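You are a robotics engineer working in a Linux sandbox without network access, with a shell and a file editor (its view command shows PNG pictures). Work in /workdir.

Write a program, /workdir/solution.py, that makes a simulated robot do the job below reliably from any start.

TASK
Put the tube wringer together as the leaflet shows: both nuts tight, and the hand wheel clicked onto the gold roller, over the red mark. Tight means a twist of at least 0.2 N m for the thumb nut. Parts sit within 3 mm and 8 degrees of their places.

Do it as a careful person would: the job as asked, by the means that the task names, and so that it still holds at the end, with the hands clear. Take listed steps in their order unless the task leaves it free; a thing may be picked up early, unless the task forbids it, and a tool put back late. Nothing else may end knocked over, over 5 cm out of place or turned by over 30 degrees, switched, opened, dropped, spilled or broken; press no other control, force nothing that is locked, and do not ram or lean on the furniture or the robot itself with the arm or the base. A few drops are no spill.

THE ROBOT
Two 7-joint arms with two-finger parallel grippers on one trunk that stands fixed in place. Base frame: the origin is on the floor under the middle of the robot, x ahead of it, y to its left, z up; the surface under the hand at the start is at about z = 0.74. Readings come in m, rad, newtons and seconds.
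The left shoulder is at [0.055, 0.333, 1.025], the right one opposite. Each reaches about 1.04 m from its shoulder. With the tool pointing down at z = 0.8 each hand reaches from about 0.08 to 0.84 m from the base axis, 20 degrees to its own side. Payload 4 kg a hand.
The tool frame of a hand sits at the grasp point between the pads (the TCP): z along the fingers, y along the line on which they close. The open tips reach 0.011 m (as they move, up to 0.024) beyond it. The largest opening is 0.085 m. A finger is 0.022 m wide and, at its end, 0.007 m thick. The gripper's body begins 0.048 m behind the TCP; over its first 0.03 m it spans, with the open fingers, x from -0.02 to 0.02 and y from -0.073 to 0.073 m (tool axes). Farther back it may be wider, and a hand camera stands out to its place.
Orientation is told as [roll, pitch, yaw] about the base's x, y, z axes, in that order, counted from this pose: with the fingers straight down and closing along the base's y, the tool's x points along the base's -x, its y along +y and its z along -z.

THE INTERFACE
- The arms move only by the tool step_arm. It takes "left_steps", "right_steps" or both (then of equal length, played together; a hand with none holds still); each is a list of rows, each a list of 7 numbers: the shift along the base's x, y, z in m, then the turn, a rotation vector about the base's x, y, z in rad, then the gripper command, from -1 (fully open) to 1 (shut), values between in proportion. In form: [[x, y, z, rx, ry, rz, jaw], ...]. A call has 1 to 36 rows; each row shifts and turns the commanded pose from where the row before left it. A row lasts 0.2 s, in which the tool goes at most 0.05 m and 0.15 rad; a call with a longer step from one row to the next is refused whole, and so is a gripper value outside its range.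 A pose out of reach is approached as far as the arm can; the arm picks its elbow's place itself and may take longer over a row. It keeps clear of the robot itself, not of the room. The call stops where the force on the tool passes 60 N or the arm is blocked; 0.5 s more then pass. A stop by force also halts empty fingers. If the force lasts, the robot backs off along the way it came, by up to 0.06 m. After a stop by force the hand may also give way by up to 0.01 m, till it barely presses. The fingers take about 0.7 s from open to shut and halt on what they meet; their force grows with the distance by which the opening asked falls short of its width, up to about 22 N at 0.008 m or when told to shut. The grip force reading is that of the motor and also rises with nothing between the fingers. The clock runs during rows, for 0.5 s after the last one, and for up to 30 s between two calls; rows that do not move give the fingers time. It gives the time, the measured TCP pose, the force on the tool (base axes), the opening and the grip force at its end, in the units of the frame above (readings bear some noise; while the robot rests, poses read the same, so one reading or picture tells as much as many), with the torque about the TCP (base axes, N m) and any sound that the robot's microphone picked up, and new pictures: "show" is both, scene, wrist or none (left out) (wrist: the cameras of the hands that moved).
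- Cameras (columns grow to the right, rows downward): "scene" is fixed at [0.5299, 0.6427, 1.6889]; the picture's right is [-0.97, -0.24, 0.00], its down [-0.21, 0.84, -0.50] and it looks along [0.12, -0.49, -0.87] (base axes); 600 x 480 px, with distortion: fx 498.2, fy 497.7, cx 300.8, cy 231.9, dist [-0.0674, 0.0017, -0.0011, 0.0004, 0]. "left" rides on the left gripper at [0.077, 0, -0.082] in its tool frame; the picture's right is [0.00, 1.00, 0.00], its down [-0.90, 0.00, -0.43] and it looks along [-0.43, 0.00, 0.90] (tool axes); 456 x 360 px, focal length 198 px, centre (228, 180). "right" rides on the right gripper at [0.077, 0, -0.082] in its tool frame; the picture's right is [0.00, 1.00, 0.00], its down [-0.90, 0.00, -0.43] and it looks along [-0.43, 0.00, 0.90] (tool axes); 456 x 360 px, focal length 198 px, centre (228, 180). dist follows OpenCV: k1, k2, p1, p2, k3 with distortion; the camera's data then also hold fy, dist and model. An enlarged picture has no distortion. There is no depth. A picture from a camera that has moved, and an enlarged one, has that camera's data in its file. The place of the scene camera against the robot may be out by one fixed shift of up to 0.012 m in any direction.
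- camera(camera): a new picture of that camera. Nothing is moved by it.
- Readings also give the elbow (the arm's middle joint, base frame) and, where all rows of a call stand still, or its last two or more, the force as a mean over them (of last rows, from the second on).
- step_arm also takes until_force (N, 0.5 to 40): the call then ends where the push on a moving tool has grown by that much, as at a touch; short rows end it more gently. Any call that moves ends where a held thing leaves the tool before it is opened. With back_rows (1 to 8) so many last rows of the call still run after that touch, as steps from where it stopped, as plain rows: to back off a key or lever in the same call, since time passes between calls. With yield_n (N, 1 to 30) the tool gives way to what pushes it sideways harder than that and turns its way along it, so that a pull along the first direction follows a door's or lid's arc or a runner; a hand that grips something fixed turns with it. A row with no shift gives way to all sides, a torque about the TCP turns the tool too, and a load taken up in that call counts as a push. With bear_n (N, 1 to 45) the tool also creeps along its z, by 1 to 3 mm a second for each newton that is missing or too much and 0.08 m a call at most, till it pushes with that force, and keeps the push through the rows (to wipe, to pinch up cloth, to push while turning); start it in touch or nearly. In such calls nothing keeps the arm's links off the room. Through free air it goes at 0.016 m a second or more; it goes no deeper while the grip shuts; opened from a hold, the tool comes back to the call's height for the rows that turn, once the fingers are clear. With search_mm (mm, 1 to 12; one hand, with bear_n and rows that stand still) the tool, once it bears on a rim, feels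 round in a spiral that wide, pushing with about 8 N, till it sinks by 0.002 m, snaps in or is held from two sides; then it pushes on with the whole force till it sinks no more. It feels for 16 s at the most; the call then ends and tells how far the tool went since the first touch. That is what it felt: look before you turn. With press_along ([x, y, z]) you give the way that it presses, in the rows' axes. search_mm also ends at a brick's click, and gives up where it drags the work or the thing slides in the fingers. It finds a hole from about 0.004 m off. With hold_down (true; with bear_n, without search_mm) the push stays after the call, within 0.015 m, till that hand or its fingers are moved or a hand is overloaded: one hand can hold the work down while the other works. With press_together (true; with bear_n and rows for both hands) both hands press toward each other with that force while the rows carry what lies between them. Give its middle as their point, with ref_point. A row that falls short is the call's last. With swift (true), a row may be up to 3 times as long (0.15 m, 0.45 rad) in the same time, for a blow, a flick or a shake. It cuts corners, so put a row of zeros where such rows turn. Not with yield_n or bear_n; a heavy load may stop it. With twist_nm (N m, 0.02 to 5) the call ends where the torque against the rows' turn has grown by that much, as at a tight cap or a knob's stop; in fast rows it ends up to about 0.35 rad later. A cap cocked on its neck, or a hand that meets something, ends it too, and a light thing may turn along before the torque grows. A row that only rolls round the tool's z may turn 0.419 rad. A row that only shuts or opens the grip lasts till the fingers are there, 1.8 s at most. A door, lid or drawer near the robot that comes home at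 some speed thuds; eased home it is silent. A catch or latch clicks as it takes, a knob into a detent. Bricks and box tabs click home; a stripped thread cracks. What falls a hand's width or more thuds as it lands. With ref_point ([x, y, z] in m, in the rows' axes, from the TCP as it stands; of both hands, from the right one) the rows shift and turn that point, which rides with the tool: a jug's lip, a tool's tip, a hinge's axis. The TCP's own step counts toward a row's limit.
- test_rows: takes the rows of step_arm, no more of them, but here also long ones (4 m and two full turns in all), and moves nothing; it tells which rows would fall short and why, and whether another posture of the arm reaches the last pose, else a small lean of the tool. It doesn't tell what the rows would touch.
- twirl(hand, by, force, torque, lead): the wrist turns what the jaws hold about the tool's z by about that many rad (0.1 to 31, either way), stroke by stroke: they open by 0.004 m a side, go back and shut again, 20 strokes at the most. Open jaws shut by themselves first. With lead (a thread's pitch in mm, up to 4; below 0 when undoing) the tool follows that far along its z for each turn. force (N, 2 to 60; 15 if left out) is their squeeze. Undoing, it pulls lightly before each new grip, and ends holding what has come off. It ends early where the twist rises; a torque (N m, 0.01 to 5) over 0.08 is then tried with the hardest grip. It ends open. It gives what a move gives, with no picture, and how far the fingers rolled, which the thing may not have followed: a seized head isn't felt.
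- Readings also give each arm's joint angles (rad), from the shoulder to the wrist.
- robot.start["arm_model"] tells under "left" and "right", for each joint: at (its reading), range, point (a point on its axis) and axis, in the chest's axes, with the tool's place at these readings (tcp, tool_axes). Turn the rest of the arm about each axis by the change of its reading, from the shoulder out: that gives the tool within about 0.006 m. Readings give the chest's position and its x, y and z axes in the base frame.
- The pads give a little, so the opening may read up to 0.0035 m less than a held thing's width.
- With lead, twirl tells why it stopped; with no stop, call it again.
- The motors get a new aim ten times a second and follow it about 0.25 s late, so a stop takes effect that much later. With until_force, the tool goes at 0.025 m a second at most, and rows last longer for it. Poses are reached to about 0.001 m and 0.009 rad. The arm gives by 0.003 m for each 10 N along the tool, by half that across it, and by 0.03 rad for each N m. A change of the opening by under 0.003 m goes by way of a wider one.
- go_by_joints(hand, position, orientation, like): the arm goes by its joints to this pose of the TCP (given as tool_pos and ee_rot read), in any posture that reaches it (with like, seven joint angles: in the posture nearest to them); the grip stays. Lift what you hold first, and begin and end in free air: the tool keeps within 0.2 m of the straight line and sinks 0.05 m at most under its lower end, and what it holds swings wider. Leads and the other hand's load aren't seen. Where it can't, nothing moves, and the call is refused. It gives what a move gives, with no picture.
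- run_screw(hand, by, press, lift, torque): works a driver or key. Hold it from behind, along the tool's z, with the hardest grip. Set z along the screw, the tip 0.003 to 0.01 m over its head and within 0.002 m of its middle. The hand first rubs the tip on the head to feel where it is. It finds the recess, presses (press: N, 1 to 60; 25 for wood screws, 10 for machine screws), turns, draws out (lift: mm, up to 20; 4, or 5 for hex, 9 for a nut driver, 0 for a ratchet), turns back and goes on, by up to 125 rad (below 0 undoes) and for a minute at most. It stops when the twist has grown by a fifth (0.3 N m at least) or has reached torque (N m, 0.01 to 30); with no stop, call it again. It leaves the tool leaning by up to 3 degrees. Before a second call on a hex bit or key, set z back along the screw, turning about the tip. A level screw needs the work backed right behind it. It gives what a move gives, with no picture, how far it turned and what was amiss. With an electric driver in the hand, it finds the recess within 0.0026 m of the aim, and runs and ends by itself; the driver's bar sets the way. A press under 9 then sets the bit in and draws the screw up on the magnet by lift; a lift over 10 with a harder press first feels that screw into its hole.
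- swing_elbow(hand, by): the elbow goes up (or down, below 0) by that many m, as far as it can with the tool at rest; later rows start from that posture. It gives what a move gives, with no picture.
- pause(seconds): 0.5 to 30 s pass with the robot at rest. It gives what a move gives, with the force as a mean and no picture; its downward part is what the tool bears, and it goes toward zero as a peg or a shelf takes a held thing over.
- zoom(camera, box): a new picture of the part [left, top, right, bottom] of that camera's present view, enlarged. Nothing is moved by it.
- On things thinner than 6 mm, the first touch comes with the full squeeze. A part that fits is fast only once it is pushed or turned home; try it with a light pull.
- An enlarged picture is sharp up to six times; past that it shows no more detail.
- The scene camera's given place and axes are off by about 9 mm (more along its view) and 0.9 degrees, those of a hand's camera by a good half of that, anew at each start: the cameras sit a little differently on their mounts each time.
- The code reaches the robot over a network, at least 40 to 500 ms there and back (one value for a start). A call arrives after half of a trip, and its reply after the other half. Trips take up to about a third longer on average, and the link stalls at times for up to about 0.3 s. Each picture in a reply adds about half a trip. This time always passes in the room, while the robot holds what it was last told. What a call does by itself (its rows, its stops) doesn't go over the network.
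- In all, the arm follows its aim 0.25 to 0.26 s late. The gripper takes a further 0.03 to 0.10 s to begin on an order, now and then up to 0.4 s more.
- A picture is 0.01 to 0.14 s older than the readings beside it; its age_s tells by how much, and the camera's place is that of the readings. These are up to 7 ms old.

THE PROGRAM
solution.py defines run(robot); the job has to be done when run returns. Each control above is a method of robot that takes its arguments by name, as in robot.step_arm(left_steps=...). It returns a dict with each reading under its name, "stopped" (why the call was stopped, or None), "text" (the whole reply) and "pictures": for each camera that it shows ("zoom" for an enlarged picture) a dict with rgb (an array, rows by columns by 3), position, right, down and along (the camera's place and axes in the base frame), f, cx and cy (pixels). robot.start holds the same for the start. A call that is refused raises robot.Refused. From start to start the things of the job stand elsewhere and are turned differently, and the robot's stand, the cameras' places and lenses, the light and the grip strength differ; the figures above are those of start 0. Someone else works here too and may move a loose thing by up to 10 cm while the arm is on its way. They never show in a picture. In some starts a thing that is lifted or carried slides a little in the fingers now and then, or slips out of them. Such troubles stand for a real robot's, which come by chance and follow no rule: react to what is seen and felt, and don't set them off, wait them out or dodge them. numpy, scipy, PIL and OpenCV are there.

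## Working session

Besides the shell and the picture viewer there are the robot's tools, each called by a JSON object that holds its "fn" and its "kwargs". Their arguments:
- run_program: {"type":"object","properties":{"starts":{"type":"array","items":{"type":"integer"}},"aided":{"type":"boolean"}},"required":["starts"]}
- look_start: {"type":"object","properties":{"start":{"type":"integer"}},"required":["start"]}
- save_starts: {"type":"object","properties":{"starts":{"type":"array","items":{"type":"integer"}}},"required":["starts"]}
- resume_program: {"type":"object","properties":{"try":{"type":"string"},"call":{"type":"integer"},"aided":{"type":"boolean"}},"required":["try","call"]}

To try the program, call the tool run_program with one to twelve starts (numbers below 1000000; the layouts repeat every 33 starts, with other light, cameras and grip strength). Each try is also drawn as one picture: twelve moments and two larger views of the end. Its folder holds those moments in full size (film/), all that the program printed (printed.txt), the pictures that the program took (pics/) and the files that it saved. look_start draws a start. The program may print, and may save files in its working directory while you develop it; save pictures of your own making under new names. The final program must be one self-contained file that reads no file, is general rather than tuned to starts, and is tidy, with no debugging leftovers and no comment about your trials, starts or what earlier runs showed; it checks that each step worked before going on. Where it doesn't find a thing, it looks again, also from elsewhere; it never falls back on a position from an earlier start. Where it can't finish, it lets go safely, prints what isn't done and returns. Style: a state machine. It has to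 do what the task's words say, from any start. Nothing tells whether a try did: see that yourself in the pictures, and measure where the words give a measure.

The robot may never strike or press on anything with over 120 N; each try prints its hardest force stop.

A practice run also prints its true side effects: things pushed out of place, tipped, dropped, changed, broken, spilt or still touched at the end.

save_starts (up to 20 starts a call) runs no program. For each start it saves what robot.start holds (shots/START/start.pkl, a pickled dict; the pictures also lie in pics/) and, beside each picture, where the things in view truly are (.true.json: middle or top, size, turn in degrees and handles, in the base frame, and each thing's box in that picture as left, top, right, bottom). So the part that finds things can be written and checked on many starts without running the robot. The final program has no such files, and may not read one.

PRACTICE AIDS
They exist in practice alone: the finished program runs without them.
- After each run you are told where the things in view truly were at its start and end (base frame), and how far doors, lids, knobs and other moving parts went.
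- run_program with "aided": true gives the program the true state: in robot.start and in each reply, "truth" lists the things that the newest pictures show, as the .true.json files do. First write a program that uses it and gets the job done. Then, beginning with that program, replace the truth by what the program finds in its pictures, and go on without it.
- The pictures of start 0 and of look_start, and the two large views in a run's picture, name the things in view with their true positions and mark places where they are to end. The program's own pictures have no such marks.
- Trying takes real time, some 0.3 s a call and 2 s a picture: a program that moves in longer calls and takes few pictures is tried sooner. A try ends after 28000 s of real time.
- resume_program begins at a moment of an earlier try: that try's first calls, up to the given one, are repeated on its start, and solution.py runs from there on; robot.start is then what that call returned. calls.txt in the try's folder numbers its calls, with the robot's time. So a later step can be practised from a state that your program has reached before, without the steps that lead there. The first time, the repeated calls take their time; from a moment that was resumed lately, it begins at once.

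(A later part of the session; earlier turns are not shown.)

{"fn": "run_program", "kwargs": {"starts": [0,4,6,16,3,1], "aided": true}}

```text
start 0: the program ran to its end; ended at 3089 s after 634 calls; force stops 0; side effects: none; picture: runs/013_start0/film.png
truly, at the start (base frame, m): gold roller middle [0.626, -0.156, 0.761], turned 26.0 degrees; silver roller middle [0.692, -0.158, 0.761], turned -4.0 degrees; pressure block middle [0.723, 0.283, 0.755], turned 16.0 degrees; pressure block middle [0.805, 0.317, 0.755], turned 85.0 degrees; wringer bridge middle [0.659, 0.436, 0.752], turned -76.0 degrees; hand wheel middle [0.764, -0.172, 0.769], turned 169.0 degrees; thumb nut middle [0.638, 0.254, 0.747], turned 119.0 degrees; thumb nut middle [0.847, 0.045, 0.747], turned -11.0 degrees; blue painting middle [0.626, -0.45, 0.748], turned -86.0 degrees
truly, at the end (base frame, m): gold roller middle [0.716, 0.114, 0.775], turned 0.0 degrees; silver roller middle [0.716, 0.124, 0.801], turned 0.0 degrees; pressure block middle [0.732, 0.352, 0.747], turned 115.0 degrees; pressure block middle [0.716, 0.176, 0.821], turned 90.0 degrees; wringer bridge middle [0.659, 0.436, 0.752], turned -76.0 degrees; hand wheel middle [0.764, -0.172, 0.769], turned 169.0 degrees; thumb nut middle [0.638, 0.254, 0.747], turned 119.0 degrees; thumb nut middle [0.847, 0.045, 0.747], turned -11.0 degrees; blue painting middle [0.626, -0.45, 0.748], turned -86.0 degrees
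[9] Trouble: no way to take the silver roller to its place
[21] Trouble: the part left the fingers
[38] Trouble: no way to take the pressure block to its place
[41] Trouble: no way to take the pressure block to its place
[44] Trouble: no way to take the pressure block to its place
[48] Trouble: the pressure block is not where it was seen
[51] Trouble: no way to take the pressure block to its place
[56] Trouble: no way to take the pressure block to its place
[60] Trouble: the pressure block is not where it was seen
[64] Trouble: the pressure block is not where it was seen
[67] Trouble: no way to take the pressure block to its place
[70] Trouble: no way to take the pressure block to its place
[74] Trouble: the pressure block is not where it was seen
[78] Trouble: the pressure block is not where it was seen
[82] Trouble: the pressure block is not where it was seen
[85] Trouble: no pressure block was seen
[88] Trouble: no way to take the pressure block to its place
[91] Trouble: no pressure block was seen
[94] Trouble: no pressure block was seen
[97] Trouble: no pressure block was seen
[100] Trouble: no pressure block was seen
[103] Trouble: no pressure block was seen
[106] Trouble: no pressure block was seen
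[109] Trouble: no pressure block was seen
[112] Trouble: no pressure block was seen
[115] Trouble: no way to take the pressure block to its place
[118] Trouble: no pressure block was seen
[121] Trouble: no pressure block was seen
[124] Trouble: no pressure block was seen
[128] Not fitted: pressure block, bridge, thumb nut, thumb nut, hand wheel.

start 4: the program ran to its end; ended at 881 s after 245 calls; force stops 0; side effects: none; picture: runs/013_start4/film.png
truly, at the start (base frame, m): gold roller middle [0.504, -0.199, 0.761], turned 16.0 degrees; silver roller middle [0.568, -0.213, 0.761], turned -14.0 degrees; pressure block middle [0.452, 0.199, 0.755], turned 105.0 degrees; pressure block middle [0.628, 0.197, 0.755], turned -19.0 degrees; wringer bridge middle [0.483, 0.348, 0.752], turned 0.0 degrees; hand wheel middle [0.636, -0.24, 0.769], turned 158.0 degrees; thumb nut middle [0.473, 0.036, 0.747], turned 138.0 degrees; thumb nut middle [0.762, 0.167, 0.747], turned 30.0 degrees; roller rest middle [0.573, -0.215, 0.746], turned -112.0 degrees
truly, at the end (base frame, m): gold roller middle [0.567, 0.015, 0.775], turned 166.0 degrees; silver roller middle [0.565, 0.026, 0.801], turned 1.0 degrees; pressure block middle [0.566, -0.026, 0.821], turned 180.0 degrees; pressure block middle [0.566, 0.076, 0.821], turned 90.0 degrees; wringer bridge middle [0.567, 0.024, 0.849], turned -90.0 degrees; hand wheel middle [0.566, -0.053, 0.775], turned 180.0 degrees; thumb nut middle [0.547, 0.076, 0.853], turned 162.0 degrees; thumb nut middle [0.585, -0.026, 0.853], turned 133.0 degrees; blue painting middle [0.476, -0.55, 0.748], turned -86.0 degrees; green painting middle [0.606, -0.55, 0.748], turned -93.0 degrees; crimson swatch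 middle [0.554, 0.677, 0.75], turned -96.0 degrees
[54] The tube wringer is assembled.

start 6: the program ran to its end; ended at 846 s after 231 calls; force stops 0; side effects: none; picture: runs/013_start6/film.png
truly, at the start (base frame, m): gold roller middle [0.474, -0.208, 0.761], turned 50.0 degrees; silver roller middle [0.536, -0.184, 0.761], turned 20.0 degrees; pressure block middle [0.672, 0.117, 0.755], turned 162.0 degrees; pressure block middle [0.685, 0.166, 0.755], turned 137.0 degrees; wringer bridge middle [0.566, 0.225, 0.752], turned -159.0 degrees; hand wheel middle [0.607, -0.168, 0.769], turned -168.0 degrees; thumb nut middle [0.484, 0.058, 0.747], turned 105.0 degrees; thumb nut middle [0.673, 0.01, 0.747], turned 11.0 degrees; roller rest middle [0.54, -0.183, 0.746], turned -78.0 degrees
truly, at the end (base frame, m): gold roller middle [0.566, 0.015, 0.775], turned 147.0 degrees; silver roller middle [0.566, 0.026, 0.801], turned 9.0 degrees; pressure block middle [0.566, -0.026, 0.821], turned -90.0 degrees; pressure block middle [0.566, 0.076, 0.821], turned -90.0 degrees; wringer bridge middle [0.566, 0.024, 0.849], turned 90.0 degrees; hand wheel middle [0.567, -0.053, 0.775], turned -180.0 degrees; thumb nut middle [0.585, -0.026, 0.853], turned -43.0 degrees; thumb nut middle [0.547, 0.076, 0.853], turned 19.0 degrees; blue painting middle [0.476, -0.55, 0.748], turned -86.0 degrees; green painting middle [0.606, -0.55, 0.748], turned -93.0 degrees; crimson swatch middle [0.554, 0.677, 0.75], turned -96.0 degrees
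[54] The tube wringer is assembled.

start 16: the program ran to its end; ended at 880 s after 255 calls; force stops 0; side effects: none; picture: runs/013_start16/film.png
truly, at the start (base frame, m): gold roller middle [0.622, -0.167, 0.761], turned 24.0 degrees; silver roller middle [0.688, -0.171, 0.761], turned -6.0 degrees; pressure block middle [0.544, 0.158, 0.755], turned 95.0 degrees; pressure block middle [0.529, -0.041, 0.755], turned 19.0 degrees; wringer bridge middle [0.69, 0.271, 0.752], turned 29.0 degrees; hand wheel middle [0.759, -0.188, 0.769], turned 166.0 degrees; thumb nut middle [0.541, 0.073, 0.747], turned 125.0 degrees; thumb nut middle [0.762, 0.047, 0.747], turned -131.0 degrees; roller rest middle [0.692, -0.172, 0.746], turned -104.0 degrees
truly, at the end (base frame, m): gold roller middle [0.666, 0.015, 0.775], turned 0.0 degrees; silver roller middle [0.667, 0.025, 0.801], turned 0.0 degrees; pressure block middle [0.666, 0.076, 0.821], turned 90.0 degrees; pressure block middle [0.666, -0.026, 0.821], turned 90.0 degrees; wringer bridge middle [0.666, 0.026, 0.849], turned 90.0 degrees; hand wheel middle [0.666, -0.053, 0.775], turned 180.0 degrees; thumb nut middle [0.647, 0.076, 0.853], turned 171.0 degrees; thumb nut middle [0.685, -0.026, 0.853], turned -165.0 degrees; blue painting middle [0.576, -0.55, 0.748], turned -86.0 degrees
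[56] The tube wringer is assembled.

start 3: the program ran to its end; ended at 1116 s after 304 calls; force stops 0; side effects: none; picture: runs/013_start3/film.png
truly, at the start (base frame, m): gold roller middle [0.399, -0.234, 0.761], turned 38.0 degrees; silver roller middle [0.464, -0.222, 0.761], turned 8.0 degrees; pressure block middle [0.4, 0.248, 0.755], turned -162.0 degrees; pressure block middle [0.325, 0.068, 0.755], turned 91.0 degrees; wringer bridge middle [0.545, 0.273, 0.752], turned 17.0 degrees; hand wheel middle [0.537, -0.222, 0.769], turned -180.0 degrees; thumb nut middle [0.616, 0.007, 0.747], turned 146.0 degrees; thumb nut middle [0.643, -0.075, 0.747], turned -51.0 degrees; roller rest middle [0.469, -0.222, 0.746], turned -90.0 degrees; tube wringer leaflet middle [0.805, 0.094, 0.873], turned -96.0 degrees
truly, at the end (base frame, m): gold roller middle [0.516, -0.035, 0.775], turned 165.0 degrees; silver roller middle [0.516, -0.024, 0.801], turned 40.0 degrees; pressure block middle [0.516, 0.026, 0.821], turned -90.0 degrees; pressure block middle [0.516, -0.076, 0.821], turned 180.0 degrees; wringer bridge middle [0.517, -0.026, 0.849], turned -90.0 degrees; hand wheel middle [0.516, -0.103, 0.775], turned 180.0 degrees; thumb nut middle [0.535, -0.076, 0.853], turned -5.0 degrees; thumb nut middle [0.497, 0.026, 0.853], turned 8.0 degrees; blue painting middle [0.426, -0.6, 0.748], turned -86.0 degrees; crimson swatch middle [0.504, 0.628, 0.75], turned -96.0 degrees; green painting middle [0.556, -0.6, 0.748], turned -93.0 degrees; navy swatch middle [0.573, 0.629, 0.75], turned -96.0 degrees; mint swatch middle [0.504, 0.713, 0.75], turned -90.0 degrees; roller rest middle [0.469, -0.222, 0.746], turned -90.0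 degrees; orange swatch middle [0.635, 0.626, 0.75], turned -94.0 degrees
[36] Trouble: the part left the fingers
[70] The tube wringer is assembled.

start 1: the program ran to its end; ended at 1038 s after 251 calls; force stops 0; side effects: none; picture: runs/013_start1/film.png
truly, at the start (base frame, m): gold roller middle [0.515, -0.259, 0.761], turned 16.0 degrees; silver roller middle [0.579, -0.273, 0.761], turned -14.0 degrees; pressure block middle [0.591, -0.105, 0.755], turned -169.0 degrees; pressure block middle [0.368, -0.053, 0.755], turned -20.0 degrees; wringer bridge middle [0.458, 0.206, 0.752], turned -96.0 degrees; hand wheel middle [0.647, -0.3, 0.769], turned 158.0 degrees; thumb nut middle [0.591, -0.013, 0.747], turned 9.0 degrees; thumb nut middle [0.635, -0.062, 0.747], turned -5.0 degrees; roller rest middle [0.584, -0.274, 0.746], turned -112.0 degrees
truly, at the end (base frame, m): gold roller middle [0.516, -0.035, 0.775], turned 178.0 degrees; silver roller middle [0.516, -0.026, 0.801], turned 177.0 degrees; pressure block middle [0.516, -0.076, 0.821], turned -90.0 degrees; pressure block middle [0.516, 0.026, 0.821], turned 0.0 degrees; wringer bridge middle [0.517, -0.024, 0.849], turned -90.0 degrees; hand wheel middle [0.516, -0.103, 0.775], turned 180.0 degrees; thumb nut middle [0.497, 0.026, 0.853], turned -76.0 degrees; thumb nut middle [0.535, -0.076, 0.853], turned -12.0 degrees; blue painting middle [0.426, -0.6, 0.748], turned -86.0 degrees; crimson swatch middle [0.504, 0.627, 0.75], turned -96.0 degrees; green painting middle [0.556, -0.6, 0.748], turned -93.0 degrees; navy swatch middle [0.573, 0.628, 0.75], turned -96.0 degrees; roller rest middle [0.584, -0.275, 0.746], turned -112.0 degrees; orange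 swatch middle [0.635, 0.626, 0.75], turned -94.0 degrees
[34] Trouble: the thumb nut is not where it was seen
[58] The tube wringer is assembled.
```

```bash
cd /workdir && ls && ls src && wc -l src/*.py && cat src/60_job.py
```

```text
base.py
build.sh
devlib.py
devvis.py
exp.py
fitframe.py
fitparts.py
mm.py
mont.py
pics
resume.sh
runs
seg.sh
shots
solution.py
src
start0
sv.py
t1.py
t10.py
t11.py
t12.py
t13.py
t14.py
t15.py
t2.py
t3.py
t4.py
t5.py
t6.py
t7.py
t8.py
t9.py
tmp
tri.py
10_geom.py
20_shapes.py
25_models.py
30_vision.py
40_arm.py
50_kinds.py
55_parts.py
60_job.py
90_dev.py
95_truth.py
96_nopick.py
97_drop.py
98_fast.py
   66 src/10_geom.py
  129 src/20_shapes.py
   75 src/25_models.py
  198 src/30_vision.py
  209 src/40_arm.py
  172 src/50_kinds.py
   64 src/55_parts.py
  531 src/60_job.py
  125 src/90_dev.py
   18 src/95_truth.py
    8 src/96_nopick.py
   21 src/97_drop.py
   17 src/98_fast.py
 1633 total


# ---------------------------------------------------------------- the job

CARRY_HEIGHT = TABLE + 0.135
APPROACH = 0.045
SPARE_OPENING = 0.018
RELEASE_OPENING = 0.008
LEAFLET_FOOT, LEAFLET_HEIGHT = 0.16, 0.28
SURVEY_POINTS = ((0.25, -0.09), (0.25, 0.1), (0, 0.12), (0, -0.12), (-0.25, -0.11), (-0.25, 0.12))
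LEAST_SCORE = 0.52
NUT_TORQUE, THREAD_PITCH = 0.28, 1.0
MOST_STATES = 90             # spent on one step of the leaflet


@dataclass
class Move:
    """How a part gets to its place, or to a spot on the table."""
    cost: float = np.inf
    arm: Arm = None
    width: float = 0
    tool: np.ndarray = None      # in the part's axes
    start: np.ndarray = None     # the part's pose at either end, of all that are equivalent
    goal: np.ndarray = None
    spot: Part = None


def cheapest(moves):
    return min(moves, key=lambda move: move.cost, default=Move())


class Job:
    """Each state does one thing, checks it, and returns the next state."""

    def __init__(self, robot):
        self.robot = robot
        self.arms = [Arm(robot, side) for side in ("left", "right")]
        self.arm = None          # the arm that is out over the table
        self.frame = None
        self.done = []           # steps
        self.loose = []          # parts on the table
        self.stands = []
        self.mistaken = []       # parts that were not there on a closer look
        self.upset = []          # kinds of part that may have fallen over
        self.failed = []         # (arm, pose) where the hand had no luck
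        self.surveys = 0
        self.states = 0
        self.part = None         # the part in work
        self.move = Move()
        self.in_hand = None      # its pose in the tool's axes
        self.aim = None          # the pose at which the hand is about to work

    def run(self):
        state = self.start
        while self.states < MOST_STATES and self.step:
            self.states += 1
            try:
                state = state()
            except Trouble as trouble:
                print(f"Trouble: {trouble}")
                state = self.recover
        self.finish()

    @property
    def step(self):
        return next((step for step in STEPS if step not in self.done), None)

    # ------------------------------------------------------------ what stands where

    def frame_for(self, arm):
        return self.frame if arm.frame is None else arm.frame

    def assembly(self, arm):
        frame = self.frame_for(arm)
        return [] if frame is None else [(FRAME, frame)] + [(step.kind.shape, frame @ step.seat) for step in self.done]

    def obstacles(self, arm):
        return (self.assembly(arm) + [(STAND, T) for T in self.stands]
                + [(part.kind.shape, part.pose) for part in self.loose if part is not self.part])

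    def facing(self):
        """The frame's pose with its y pointing away from the robot."""
        return self.frame if self.frame[:2, 1] @ self.frame[:2, 3] > 0 else self.frame @ HALF_TURNS[1]

    def crowding(self, tool):
        """How far the hand reaches into the space behind the frame, where the leaflet leans."""
        centres, radii = hand_spheres(FULL_OPENING)
        _, y, z = carry(inverse(self.facing()) @ tool, centres).T
        depth = np.minimum(0.87 * (y - LEAFLET_FOOT) - 0.5 * z, LEAFLET_HEIGHT - z) + radii
        return max(depth[radii > 0.02].max(), 0)

    # ------------------------------------------------------------ getting about

    def use(self, arm):
        if self.arm not in (arm, None):
            self.arm.park()
        self.arm = arm
        if self.frame is not None and arm.frame is None:
            self.calibrate()

    def lifted(self, T):
        """The pose raised till the hand and what it holds clear everything on the table."""
        points = np.array([[0, 0, 0.026], [0.11, 0, -0.065]])
        if self.arm.load is not None:
            points = np.vstack([points, carry(self.in_hand, self.part.kind.shape.corners)])
        for _ in range(2):
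            T = self.arm.leaned(shifted(T, Z * max(CARRY_HEIGHT - carry(T, points)[:, 2].min(), 0)))
        return T

    def travel(self, goal):
        """Up, across and down."""
        arm = self.arm
        arm.move(*([goal] if arm.miss(goal) < 0.012 else [self.lifted(arm.pose), self.lifted(goal), goal]))

    def viewpoint(self, arm, target, distance, yaw):
        """A pose for viewing a target, leaned back till it is clear of things, as (cost, pose)."""
        for lean in np.arange(0, 0.8, 0.1):
            T = arm.viewpoint(target, distance, yaw, lean)
            if self.frame is None or (clearance(T, FULL_OPENING, self.obstacles(arm)) > 0.01 and not self.crowding(T)):
                return arm.strain(T), T
        return np.inf, None

    def look_over(self, target, distance, radius, yaw):
        """A view of the table round a point, with whichever hand gets there more easily."""
        options = [(*self.viewpoint(arm, target, distance, yaw), arm) for arm in self.arms]
        cost, T, arm = min(options, key=lambda option: option[0] + 0.5 * (option[2] is not self.arm))
        if cost == np.inf:
            return None
        self.use(arm)
        arm.opening = FULL_OPENING
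        self.travel(T)
        return arm.look(circle(target, Z, radius, 1)[0], self.assembly(arm))

    # ------------------------------------------------------------ finding the frame and the parts

    def start(self):
        for arm in self.arms:
            arm.park()
        return self.find_frame

    def frame_guesses(self):
        """Where the frame may stand: as the scene camera shows it, then as the hands see it from high up."""
        for picture in self.robot.start["pictures"]["scene"], self.robot.camera(camera="scene")["pictures"]["scene"]:
            scene = View(picture, Camera())
            middle = scene.eye + scene.pose[:3, 2] * (TABLE - scene.eye[2]) / scene.pose[2, 2]
            yield from spot_frames(scene, middle, 0.45)
        for target in np.array([(0.55, 0, TABLE), (0.5, -0.4, TABLE), (0.5, 0.4, TABLE)]):
            view = self.look_over(target, 0.48, 0.45, np.pi)
            yield from spot_frames(view, target, 0.4) if view else ()

    def find_frame(self):
        for guess in self.frame_guesses():
            view = self.look_over(np.r_[guess[:2, 3], TABLE], 0.4, 0.15, np.pi)
            for T in spot_frames(view, guess[:3, 3], 0.08) if view else ():
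                ends = [flat_pose(*T[:2, 3], TABLE, yaw_of(T) + half) for half in (0, np.pi)]
                self.frame = max(ends, key=lambda end: red_mark_seen([view], end))
                self.calibrate()
                return self.survey
        raise Trouble("the frame was not found")

    def calibrate(self):
        """Views of the frame from several sides give both its pose and the camera's place on the hand."""
        arm, views = self.arm, []
        arm.opening = FULL_OPENING
        middle = self.frame[:3, 3] + 0.045 * Z
        rounds = ((1.1, 0.05), (2.5, -0.05), (3.8, 0.05), (5.2, -0.05))
        for winding, aside in rounds if arm.winding(arm.pose) < np.pi else rounds[::-1]:
            yaw = np.arctan2(*(middle - arm.shoulder)[1::-1]) + winding
            cost, T = self.viewpoint(arm, middle + aside * tool_rotation(yaw)[:, 1], 0.22, yaw)
            if cost < np.inf:
                self.travel(T)
                views.append(arm.look(around(self.frame, FRAME, 0), self.assembly(arm)[1:]))
        if len(views) < 2:
            raise Trouble(f"the {arm.side} hand gets no view of the frame")
        frame, support = refine(views, FRAME, self.frame, (0.01, 0.01, 0, 0, 0, 0.05), 7 * MM, calibrate=True)
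        if support < 0.5:
            arm.camera.mount = np.zeros(6)
            raise Trouble("the views of the frame don't agree")
        self.frame = arm.frame = max((frame, frame @ HALF_TURNS[1]), key=lambda end: red_mark_seen(views, end))

    def wanted(self, kind):
        return sum(step.kind is kind and step not in self.done for step in STEPS)

    def rests(self, kind):
        return kind.rests if kind in self.upset else kind.rests[:1]

    def survey(self):
        """Looks over the table round the frame, each time from elsewhere, and notes all loose parts."""
        sighted, facing = [], self.facing()
        spread, turned = ((1, 0), (1.1, 0.5), (1.3, -0.5))[self.surveys % 3]
        self.surveys += 1
        for x, y in SURVEY_POINTS[::1 if self.arm.side == "right" else -1]:
            target = carry(facing, (x * spread, y, 0))
            view = self.look_over(target, 0.38, 0.16, yaw_of(facing) - np.pi / 2 + turned)
            for kind in filter(self.wanted, KINDS if view else ()):
                sighted += spot_parts([view], kind, self.rests(kind), target, 0.2)
        self.note(sighted)
        return self.choose

    def note(self, sighted):
        """Keeps the likeliest of the sighted parts, as many of each kind as are still wanted."""
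        for part, other in itertools.product(sighted, self.mistaken):
            part.score -= 0.12 * (part.kind is other.kind and part.gap_to(other) < 0.005)
        self.loose = []
        for part in sorted(sighted, key=lambda part: -part.score):
            free = (FRAME.distance(carry(inverse(self.frame), part.pose[:3, 3])) > 0.004
                    and all(part.gap_to(other) > 0.006 for other in self.loose))
            missing = sum(other.kind is part.kind for other in self.loose) < self.wanted(part.kind)
            if free and missing and part.score > LEAST_SCORE:
                self.loose.append(part)
        self.stands = self.stands or [flat_pose(*part.pose[:2, 3], TABLE, yaw_of(part.pose))
                                      for part in self.loose if part.kind.on_stand]

    # ------------------------------------------------------------ planning

    def pose_cost(self, arm, tool, opening, rise, obstacles):
        """The cost of working at a pose and of leaving it by this shift."""
        cost = max(arm.strain(tool), arm.strain(shifted(tool, rise)), arm.strain(backed(tool, APPROACH)))
        if cost == np.inf:
            return cost
        gap = min(clearance(backed(tool, back), opening, obstacles) for back in (0, APPROACH / 2, APPROACH))
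        if gap < 0.0003:
            return np.inf
        failures = sum(other is arm and distance_between(tool, T) < 0.02 for other, T in self.failed)
        return cost + 60 * max(0.004 - gap, 0) + 15 * self.crowding(tool) + failures

    def best_turn(self, arm, part, tool, opening, rise):
        """Of the part's equivalent poses, the cheapest one to hold with this grasp, as (cost, pose)."""
        best, obstacles = (np.inf, None), self.obstacles(arm)
        options = [(arm.strain(part.pose @ S @ tool), part.pose @ S) for S in part.rest.turns]
        for strain, option in sorted(options, key=lambda entry: entry[0]):
            if strain >= best[0]:
                break
            cost = self.pose_cost(arm, option @ tool, opening, rise, obstacles)
            if cost < best[0]:
                best = (cost, option)
        return best

    def plan_pick(self, arm, part, width, tool):
        return self.best_turn(arm, part, tool, width + SPARE_OPENING, 0.02 * Z)

    def plan_place(self, arm, spot, width, tool):
        if spot:
            return self.best_turn(arm, spot, tool, width + RELEASE_OPENING, 0.02 * Z)
        frame, step = self.frame_for(arm), self.step
        return self.best_turn(arm, Part(step.kind, step.kind.rests[0], frame @ step.seat), tool,
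                              width + RELEASE_OPENING, frame[:3, :3] @ step.travel * MM + 0.006 * Z)

    def plan(self, part, spot=None):
        """The best move with which one arm takes the part to its place, or to a spot on the table."""
        best = Move()
        for arm, (width, tool) in itertools.product(self.arms, part.rest.grasps):
            lean = 0 if part.fallen else np.linalg.norm(yaw_and_lean(tool)[1])
            cost = 0.2 * (arm is not self.arm) + 0.3 * (arm.frame is None) + 5 * width
            if part.kind is THUMB_NUT and spot is None:
                cost += 10 * lean if lean < 0.17 else np.inf
            if cost + 2 * lean < best.cost:
                place_cost, goal = self.plan_place(arm, spot, width, tool)
                if cost + place_cost + lean < best.cost:
                    pick_cost, start = self.plan_pick(arm, part, width, tool)
                    best = cheapest([best, Move(cost + place_cost + pick_cost, arm, width, tool, start, goal, spot)])
        return best

    def free_spots(self, part, rest):
        """Clear places on the table near the frame; for each, the part lying there at several yaws."""
        others, places = self.obstacles(self.arm), []
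        for x, y in itertools.product(np.arange(-0.2, 0.21, 0.05), (-0.15, -0.11, 0, 0.1)):
            point = carry(self.facing(), (x, y, 0.01))
            gap = min(shape.distance(carry(inverse(T), point)) for shape, T in others) - part.kind.shape.reach
            ease = min(arm.stretch(pose(point + 0.06 * Z, DOWN)) for arm in self.arms)
            if gap > 0.025 and ease < -0.02:
                places.append((np.linalg.norm(point - part.pose[:3, 3]) - 3 * min(gap, 0.06), point))
        yaws = yaw_of(self.frame) + np.arange(8 if part.fallen and rest.period else 1) * np.pi / 4
        return [[Part(part.kind, rest, rest.at(*point[:2], 0, yaw)) for yaw in yaws]
                for _, point in sorted(places, key=lambda place: place[0])]

    def onward_cost(self, spot):
        if not spot.fallen:
            return self.plan(spot).cost
        return min(self.plan_pick(arm, spot, *grasp)[0] for arm in self.arms for grasp in spot.rest.grasps)

    def plan_relay(self, part, limit):
        """A part that can't go straight to its place is first set down where it can be gripped better."""
        for spots in self.free_spots(part, part.kind.rests[part.rest.onward])[:10]:
            moves = []
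            for spot in spots:
                onward = self.onward_cost(spot)
                moves.append(self.plan(part, spot) if onward < limit - 0.5 else Move())
                moves[-1].cost += onward
            if cheapest(moves).cost < np.inf:
                return cheapest(moves)
        return Move()

    def choose(self):
        """Decides which part is taken for the next step of the leaflet, and how it gets to its place."""
        kind, options = self.step.kind, []
        for self.part in [part for part in self.loose if part.kind is kind]:
            options.append((Move() if self.part.fallen else self.plan(self.part), self.part))
        if not options:
            self.upset.append(kind)
            raise Trouble(f"no {kind.name} was seen")
        for self.move, self.part in sorted(options, key=lambda option: (option[0].cost, option[1].fallen)):
            if self.move.cost > 2.0:
                relay = self.plan_relay(self.part, self.move.cost)
                self.move = relay if relay.arm else self.move
            if self.move.arm:
                self.use(self.move.arm)
                return self.approach
        self.mistaken.append(self.part)
        raise Trouble(f"no way to take the {kind.name} to its place")

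    # ------------------------------------------------------------ picking

    def approach(self):
        """Looks at the part from one side, then from close over it, to make sure where it lies now."""
        arm, part, move = self.arm, self.part, self.move
        kind, views = part.kind, []
        self.aim = move.start @ move.tool
        arm.opening = move.width + SPARE_OPENING
        over = backed(self.aim, APPROACH)
        aside = min((self.lifted(shifted(over, 0.08 * s * over[:3, 1])) for s in SIDES),
                    key=lambda T: arm.strain(T) + 15 * self.crowding(T) + 0.5 * arm.miss(T))
        for T in aside, over:
            self.travel(T)
            views.insert(0, arm.look(around(move.start, kind.shape, 0.018), self.assembly(arm)))
        seen = spot_parts(views, kind, self.rests(kind), move.start[:3, 3], 0.025)
        if not seen or seen[0].score < LEAST_SCORE:
            self.aim = None
            self.mistaken.append(part)
            raise Trouble(f"the {kind.name} is not where it was seen")
        expected = part.rest
        part.rest, part.pose = seen[0].rest, seen[0].rest.nearest(seen[0].pose, move.start)
        tool = part.pose @ move.tool
        off = distance_between(tool, self.aim)
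        blocked = clearance(tool, arm.opening, self.obstacles(arm)) < 0 or arm.stretch(tool) > 0.003
        return self.choose if part.rest is not expected or off > (0.002 if blocked else 0.01) else self.pick

    def pick(self):
        arm, part, move = self.arm, self.part, self.move
        tool = part.pose @ move.tool
        arm.move(backed(tool, APPROACH - 0.005), backed(tool, 0.028), stride=0.015)
        if (arm.feel(tool, 7, stride=5 * MM) or arm.is_pressing()) and arm.miss(tool) > 3 * MM:
            raise Trouble(f"the fingers met something on the way to the {part.kind.name}")
        arm.settle(tool, 0.9 * MM)
        arm.grip(0)
        if not -4.5 * MM < arm.width - move.width < 2.5 * MM:
            raise Trouble(f"the fingers missed the {part.kind.name}")
        arm.load = move.width
        self.in_hand = centred(inverse(arm.pose) @ part.pose, move.tool)
        self.loose.remove(part)
        self.aim = None
        arm.move(shifted(arm.pose, 0.02 * Z), stride=0.01)
        return self.set_down if move.spot else self.carry_over

    def check_hold(self):
        """Measures how the part sits in the fingers; it may have slid since it was gripped."""
        arm, kind = self.arm, self.part.kind
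        view = arm.look(around(arm.pose @ self.in_hand, kind.shape, 0.008))
        axes = self.in_hand[:3, :3].T ** 2

        def fit(shift, pitch, blur):
            spread = np.r_[axes @ [shift, 0.3 * MM, shift / 2], axes @ [0.01, pitch, 0.01] * (1 - kind.spin)]
            return refine([view], kind.shape, view.tool @ self.in_hand, spread, blur)

        firm, slid = fit(0.8 * MM, 0.015, 1.5 * MM), fit(4 * MM, 0.15, 4 * MM)
        self.in_hand = inverse(view.tool) @ (slid if slid[1] > firm[1] + 0.08 else firm)[0]

    def holding(self, T):
        """The tool's pose that holds the part at this pose."""
        return T @ inverse(self.in_hand)

    def set_down(self):
        arm, part, move = self.arm, self.part, self.move
        self.aim = self.holding(move.goal)
        self.travel(self.holding(shifted(move.goal, 0.015 * Z)))
        self.check_hold()
        arm.settle(self.holding(shifted(move.goal, 0.012 * Z)), 1.2 * MM)
        arm.feel(self.holding(shifted(move.goal, -0.008 * Z)), 3)
        part.rest, part.pose = move.spot.rest, move.goal
        self.loose.append(part)
        self.let_go()
        return self.choose

    def let_go(self):
        self.arm.grip(self.move.width + RELEASE_OPENING)
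        self.arm.move(backed(self.arm.pose, APPROACH), stride=0.015)
        self.aim = None

    # ------------------------------------------------------------ fitting

    @property
    def seat(self):
        """The part's place, turned as the move has planned it."""
        return self.step.kind.rests[0].nearest(self.arm.frame @ self.step.seat, self.move.goal)

    @property
    def out(self):
        """The direction in which the part would leave its place."""
        return unit(self.arm.frame[:3, :3] @ self.step.travel)

    @property
    def mouth(self):
        return np.linalg.norm(self.step.travel) * MM

    def tool_at(self, distance):
        """The tool's pose that holds the part this far out of its place."""
        return self.holding(shifted(self.seat, self.out * distance))

    def distance_out(self):
        return (self.arm.pose @ self.in_hand - self.seat)[:3, 3] @ self.out

    def is_in(self):
        return self.distance_out() < (self.step.short + 1.8) * MM

    def carry_over(self):
        self.aim = self.tool_at(0)
        self.travel(self.tool_at(self.mouth + 0.008))
        return self.insert

    def insert(self):
        """Brings the part home by touch; where it catches, feels round for the opening."""
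        arm, step = self.arm, self.step
        for attempt in range(4):
            self.check_hold()
            arm.move(self.tool_at(self.mouth + 0.002), stride=0.01)
            arm.settle(self.tool_at(self.mouth + 0.002), 0.7 * MM)
            arm.clicks = 0
            arm.feel(self.tool_at((step.short - 9) * MM), 8)
            if attempt and not self.is_in():
                arm.step([np.zeros(6)] * 3, bear_n=8, search_mm=2 + attempt, press_along=(-self.out).tolist())
            if step.kind is HAND_WHEEL and self.distance_out() < 7 * MM:
                return self.click_on
            if self.is_in():
                return self.tighten if step.kind is THUMB_NUT else self.press_home
            arm.move(shifted(arm.pose, self.out * (self.mouth + 0.008 - self.distance_out())), stride=0.01)
        raise Trouble(f"the {step.kind.name} does not go in")

    def tighten(self):
        """Runs the nut down till the wrist has twice felt the torque, centring the fingers on it as it sinks."""
        arm, felt = self.arm, 0
        arm.load = None
        for call in range(1, 15):
            arm.call("twirl", hand=arm.side, by=9, force=15, torque=NUT_TORQUE - 0.03 * (call > 7), lead=THREAD_PITCH)
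            felt = felt + 1 if "torque asked for" in arm.text else 0
            if felt == 2:
                return self.press_home
            if arm.width < self.move.width - 5 * MM:
                raise Trouble("the thumb nut left the fingers")
            rim = self.seat[:3, 3] + Z * (2.5 + max(self.step.short - 1.45 * THREAD_PITCH * call, 0)) * MM
            bite = (6 - 20 * np.linalg.norm(yaw_and_lean(arm.pose)[1])) * MM
            arm.opening = self.move.width + 0.012
            arm.feel(pose(rim - arm.pose[:3, 2] * (tip_depth(self.move.width) - bite), arm.pose[:3, :3]), 5)
        raise Trouble("the thumb nut does not come tight")

    def click_on(self):
        """Pushes the wheel till it is heard to click, or else holds against a light pull."""
        arm = self.arm
        arm.feel(shifted(arm.pose, -0.018 * self.out), 5 if arm.clicks else 20)
        if arm.clicks or arm.feel(shifted(arm.pose, self.out * (self.mouth + 0.008)), 4, stride=MM) and self.is_in():
            return self.press_home
        raise Trouble("the hand wheel does not click on")

    def press_home(self):
        """Lets the part go and presses on it with the shut fingers, which also tells how deep it sits."""
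        arm, step = self.arm, self.step
        self.let_go()
        arm.grip(0)
        R = arm.pose[:3, :3]
        touch = pose(self.seat[:3, 3] + self.out * step.kind.crown * MM - foremost_tip(R, -self.out), R)
        arm.move(shifted(touch, self.out * 0.016), stride=0.015)
        arm.feel(shifted(touch, -self.out * 0.009), 4)
        proud = (arm.pose - touch)[:3, 3] @ self.out
        arm.move(shifted(arm.pose, self.out * 0.01), backed(shifted(arm.pose, self.out * 0.01), 0.03), stride=0.015)
        if abs(proud) > 2.5 * MM:
            raise Trouble(f"the {step.kind.name} sits {proud / MM:.1f} mm off its place")
        self.done.append(step)
        self.states, self.failed = 0, []
        return self.choose

    # ------------------------------------------------------------ when something goes wrong, and at the end

    def recover(self):
        """Frees the hand, putting down what it holds, and then looks where everything lies."""
        arm = self.arm
        if self.frame is None or arm.frame is None and not any(other.frame is not None for other in self.arms):
            self.frame = None
            return self.start
        if self.aim is not None:
            self.failed.append((arm, self.aim))
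            self.aim = None
        if arm.load is not None:
            return self.put_back
        self.upset.append(self.step.kind)
        arm.grip(max(arm.opening, arm.width + RELEASE_OPENING))
        arm.move(backed(arm.pose, 0.03), stride=0.01)
        arm.park()
        return self.survey

    def put_back(self):
        arm, part, move = self.arm, self.part, self.move
        arm.move(shifted(arm.pose, self.out * 0.005), stride=0.01)
        for spot in itertools.chain(*self.free_spots(part, part.rest)):
            cost, move.goal = self.plan_place(arm, spot, move.width, move.tool)
            if cost < 1.5:
                move.spot = spot
                return self.set_down
        raise Trouble(f"no room to put the {part.kind.name} down")

    def finish(self):
        """Leaves the hands empty and clear, and tells how the job stands."""
        for arm in self.arms:
            try:
                if arm.load is not None:
                    arm.feel(shifted(arm.pose, -Z * (arm.pose[2, 3] - TABLE)), 3)
                    self.let_go()
                arm.park()
            except Trouble as trouble:
                print(f"Trouble: {trouble}")
        left = [step.kind.name for step in STEPS if step not in self.done]
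        print(f"Not fitted: {', '.join(left)}." if left else "The tube wringer is assembled.")


def centred(in_hand, tool):
    """The part's pose in the tool's axes once the pads have squared it and pushed it to their middle."""
    meant = inverse(tool)
    pitch = turn_vector(in_hand[:3, :3] @ meant[:3, :3].T)[1]
    return pose((in_hand[0, 3], meant[1, 3], in_hand[2, 3]), turn(Y * pitch) @ meant[:3, :3])


def run(robot):
    Job(robot).run()
```

```bash
cd /workdir && cat src/50_kinds.py src/55_parts.py
```

```text
# ---------------------------------------------------------------- the parts, and how each is held

STAND = Shape([Box((-60, 60), (-40, 40), (0, 8))])
STAND_HEIGHT = 8 * MM


def spins(axis, degrees):
    return [pose(rotation=turn(axis * np.radians(angle))) for angle in degrees]


def grasps(width, contact, leans, *floors, across=Y):
    """Poses of the tool on a part, as (opening, pose), with the pads over the contact (mm).

    Each floor (normal, level) is a plane in the part's axes that no corner of the pads may pass.
    """
    found = []
    for lean, flip in itertools.product(np.radians(leans), (0, np.pi)):
        R = turn(across * lean) @ turn(Z * (flip + np.arctan2(-across[0], across[1]))) @ DOWN
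        tip = np.array(contact) + 9 * R[:, 2]
        for normal, level in floors:
            tip = tip + normal * max(level - tip @ normal + 11 * abs(R[:, 0] @ normal), 0)
        found.append((width * MM, pose(tip * MM - R[:, 2] * tip_depth(width * MM), R)))
    return found


@dataclass(eq=False)
class Rest:
    """A way in which a part can lie on the table."""
    tipped: np.ndarray       # the turn from its usual way, a rotation vector in degrees
    height: float            # of its origin, mm
    period: float            # the least turn about the vertical that leaves it looking much the same, degrees
    turns: list              # turns that make no difference to its use
    grasps: list
    two_ended: bool = False  # half a turn changes its look only a little
    onward: int = 0          # the way in which it is set down next
    credit: float = 0        # added to its score where it shows all the edges of another way, and more

    def at(self, x, y, level, yaw):
        return flat_pose(x, y, TABLE + level + self.height * MM, yaw) @ pose(rotation=turn(np.radians(self.tipped)))

    def nearest(self, T, other):
        """The equivalent of a pose that is turned most like another."""
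        return max((T @ S for S in self.turns), key=lambda option: np.sum(option[:3, :3] * other[:3, :3]))


@dataclass(eq=False)
class Kind:
    name: str
    shape: Shape
    tint: Callable
    spin: np.ndarray         # the axis about which it is round, or zeros
    crown: float             # how far it stands out from its origin, against the way it is pushed in, mm
    rests: list              # the usual one first
    on_stand: bool = False


ZERO = np.zeros(3)
AS_IS = [pose()]
ROLLS = spins(X, range(-42, 43, 7))
HALF_TURNS = spins(Z, (0, 180))
QUARTER_TURNS = spins(Z, range(0, 360, 90))
ROUND_X, ROUND_Z = spins(X, range(0, 360, 15)), spins(Z, range(0, 360, 10))
ROLLER_GRASPS = grasps(25.4, (0, 0, 0), (0,), (Z, -7))

GOLD_ROLLER = Kind("gold roller", GOLD, yellowness, X, 12.7, on_stand=True, rests=[
    Rest(ZERO, 12.9, 180, ROLLS, ROLLER_GRASPS, two_ended=True)])
SILVER_ROLLER = Kind("silver roller", SILVER, greyness, X, 12.7, on_stand=True, rests=[
    Rest(ZERO, 12.9, 180, [a @ b for a in HALF_TURNS for b in ROLLS], ROLLER_GRASPS)])
PRESSURE_BLOCK = Kind("pressure block", BLOCK, blackness, ZERO, 14.8, [
    Rest(ZERO, 15, 90, QUARTER_TURNS, grasps(14, (0, 0, 9.5), range(-36, 37, 6), (Z, 2.5))),
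    Rest(-90 * Y, 7, 360, AS_IS, grasps(14, (0, 0, 3), range(35, 56, 5), (X, -5), (Z, -13))),
    Rest(180 * Y, 14.8, 90, QUARTER_TURNS, grasps(14, (0, 0, -3), range(125, 146, 5), (X, -6.7), (-Z, -12)),
         onward=1)])
WRINGER_BRIDGE = Kind("bridge", BRIDGE, blackness, ZERO, 25, [
    Rest(ZERO, 0, 180, HALF_TURNS, grasps(13.5, (0, 0, 18), range(-30, 31, 6), (Z, 11))
         + grasps(35.5, (0, 0, 18), range(-30, 31, 6), (Z, 11), across=X)),
    Rest(-90 * X, 27, 360, AS_IS, grasps(35.5, (0, 0, 18), range(35, 56, 5), (Z, 11), across=X))])
THUMB_NUT = Kind("thumb nut", NUT, yellowness, Z, 7, [
    Rest(ZERO, 7, 0, ROUND_Z, grasps(24.6, (0, 0, 2), (0, 3, 6, 9, 14, 20, 26, 32, 38), (Z, -4.5))),
    Rest(-90 * Y, 12.4, 180, AS_IS, grasps(24.6, (0, 0, 2), range(35, 56, 5), (X, -10), (Z, -6.5)), two_ended=True),
    Rest(180 * Y, 7, 0, ROUND_Z, grasps(24.6, (0, 0, 2), (122, 126, 130), (X, -12), (-Z, -5.5)),
         onward=1, credit=0.1)])
HAND_WHEEL = Kind("hand wheel", WHEEL, redness, X, 10.7, on_stand=True, rests=[
    Rest(ZERO, 20.8, 180, ROLLS, grasps(41, (-2, 0, 0), range(16, 49, 8), (Z, -13)), two_ended=True),
    Rest(-90 * Y, 11, 0, ROUND_X, grasps(41, (-3, 0, 0), range(35, 56, 5), (X, -9), (Z, -19))),
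    Rest(90 * Y, 10.7, 0, ROUND_X, grasps(41, (-3, 0, 0), range(-55, -34, 5), (-X, -8.5), (Z, -19)))])
KINDS = (GOLD_ROLLER, SILVER_ROLLER, PRESSURE_BLOCK, WRINGER_BRIDGE, THUMB_NUT, HAND_WHEEL)


@dataclass(eq=False)
class Step:
    kind: Kind
    place: tuple             # of the part's origin in the frame's axes, mm
    travel: tuple            # from its place back to where it first meets the frame, mm
    short: float = 0         # how far from its place it stops when merely pushed, mm

    @property
    def seat(self):
        return pose(np.array(self.place) * MM)


STEPS = (
    Step(GOLD_ROLLER, (0, 0, 35.4), (0, 0, 60)),
    Step(SILVER_ROLLER, (0, 0, 61.4), (0, 0, 34)),
    *(Step(PRESSURE_BLOCK, (POST_X * s, 0, 81.4), (0, 0, 15.6)) for s in SIDES),
    Step(WRINGER_BRIDGE, (0, 0, 96.5), (0, 0, 19.5)),
    *(Step(THUMB_NUT, (POST_X * s, STUD_Y * s, 112.5), (0, 0, 10.5), 6.6) for s in SIDES),
    Step(HAND_WHEEL, (79, 0, 35.4), (15, 0, 0)),
)


@dataclass(eq=False)
class Part:
    kind: Kind
    rest: Rest
    pose: np.ndarray
    score: float = 1.0

    @property
    def fallen(self):
        return self.rest is not self.kind.rests[0]

    @property
    def level(self):
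        """The height above the table of what it lies on."""
        return self.pose[2, 3] - TABLE - self.rest.height * MM

    def gap_to(self, other):
        """From this part's middle to the other's surface."""
        return other.kind.shape.distance(carry(inverse(other.pose), self.pose[:3, 3]))


@functools.lru_cache(maxsize=None)
def hand_spheres(opening):
    """Spheres (centres, radii) in the tool's axes that cover the hand, with room to spare on all but the pads."""
    gap, tip = opening / 2 / MM, tip_depth(opening) / MM
    spheres = [(83, 0, -92, 27), (58, -25, -165, 30), (58, 25, -165, 30)]
    spheres += [(0, 0, z, 46) for z in range(-115, -330, -35)]
    spheres += [(0, y, z, 25) for y in np.linspace(-1, 1, 7) * (38 + 0.36 * gap) for z in (-66, -88)]
    for s in SIDES:
        spheres += [(x, s * y, z, 10) for x in (-14, 14) for y in (52, 68) for z in (-68, -82, -96)]
        spheres += [(x, s * (gap + y), tip - z, 0) for x in np.linspace(-11, 11, 6) for y in (0, 3.5, 7)
                    for z in (0, 4, 8, 14, 21, 28, 35)]
        spheres += [(x, s * (gap + y), tip - z, 13) for x in (-8, 8) for y, z in ((7, 47), (20, 51), (5, 60), (24, 62))]
    spheres = np.array(spheres) * MM
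    return spheres[:, :3], spheres[:, 3]


def clearance(tool, opening, obstacles):
    centres, radii = hand_spheres(round(opening, 3))
    centres = carry(tool, centres)
    gap = (centres[:, 2] - TABLE - radii).min()
    for shape, T in obstacles:
        local = carry(inverse(T), centres)
        near = np.linalg.norm(local, axis=1) < shape.reach + radii + 0.015
        if near.any():
            gap = min(gap, (shape.distance(local[near]) - radii[near]).min())
    return gap


def backed(tool, distance):
    return shifted(tool, -distance * tool[:3, 2])


def foremost_tip(rotation, direction):
    """From the TCP to the place on the shut finger tips that leads when they go this way."""
    corners = np.array([(x * 11 * MM, y * 7 * MM, tip_depth(0)) for x in SIDES for y in SIDES]) @ rotation.T
    lead = corners @ direction
    middle = np.average(corners, axis=0, weights=np.exp((lead - lead.max()) / (1.5 * MM)))
    return middle + direction * (lead.max() - middle @ direction)


# ---------------------------------------------------------------- finding parts in a view

def around(T, shape, margin):
    """Corners of a box round a shape at a pose, for framing it in a picture."""
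    low, high = shape.corners.min(axis=0) - margin, shape.corners.max(axis=0) + margin
    return carry(T, np.array(list(itertools.product(*zip(low, high)))))


def colours_at(view, points):
    return sample(view.rgb, view.project(points)[None])[0].astype(float).T


def red_mark_seen(views, frame):
    """How red the place of the mark looks if the frame stands so."""
    points = carry(frame, np.array([(x, y, 8.3) for x in range(74, 97, 4) for y in range(-9, 10, 6)]) * MM)
    values = [np.zeros(1)]
    for view in views:
        seen = view.shows(points) & ~FRAME.hides(carry(inverse(frame), points), carry(inverse(frame), view.eye))
        if seen.any():
            values.append(redness(*colours_at(view, points[seen])))
    return np.concatenate(values).mean()


def spot_frames(view, centre, radius):
    """Poses at which a view shows the frame, best first."""
    rests = [flat_pose(0, 0, TABLE, yaw) for yaw in np.arange(0, np.pi, np.pi / 36)]
    fits = [refine([view], FRAME, T, (0.01, 0.01, 0.015, 0.015, 0.015, 0.1), 4 * MM)
            for _, T in search(view, FRAME, greenness, rests, centre, radius, 5)]
    return [T for T, support in sorted(fits, key=lambda fit: -fit[1]) if support > 0.55]


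def lies_on_table(view, shape, T):
    """Whether most of a part is in view, with wood round it: a part drawn in the leaflet has none."""
    outline = carry(T, shape.outline(carry(inverse(T), view.eye))[0])
    ring = circle(T[:3, 3], Z, shape.reach + 5 * MM, 2 * MM)[0]
    ring = ring[view.shows(ring)]
    if view.shows(outline).mean() < 0.6 or not len(ring):
        return False
    r, g, b = colours_at(view, ring)
    return np.mean(((r > g - 4) & (r - b > 0.22 * r)) | (g > 200)) > 0.5


def spot_parts(views, kind, rests, centre, radius):
    """Parts of a kind that the first view shows near a point, fitted to all views, best first."""
    view, shape, parts = views[0], kind.shape, []
    for rest in rests:
        levels = (STAND_HEIGHT, 0) if kind.on_stand and rest is kind.rests[0] else (0, STAND_HEIGHT)
        count = int(np.ceil(np.radians(rest.period) * shape.reach / (3.5 * shape.cell))) or 1
        poses = [rest.at(0, 0, levels[0], np.radians(rest.period) * k / count) for k in range(count)]
        up = np.abs(poses[0][2, :3])
        spread = np.r_[5 * MM * (1 - up), 0.2 * up * (1 - kind.spin)]
        for match, found in search(view, shape, kind.tint, poses, centre, radius):
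            fits = []
            for level, end in itertools.product(levels, HALF_TURNS[:1 + rest.two_ended]):
                along_sight = (found[:3, 3] - view.eye) * (level - levels[0]) / (found[2, 3] - view.eye[2])
                start = pose(found[:3, 3] + along_sight, end[:3, :3] @ found[:3, :3])
                T, support = refine(views, shape, start, spread, 1.5 * shape.cell)
                fits.append(Part(kind, rest, T, (match + support) / 2 + rest.credit - 0.02 * (level != levels[0])))
            part = max(fits, key=lambda fit: fit.score)
            if lies_on_table(view, shape, part.pose):
                parts.append(part)
    return sorted(parts, key=lambda part: -part.score)
```

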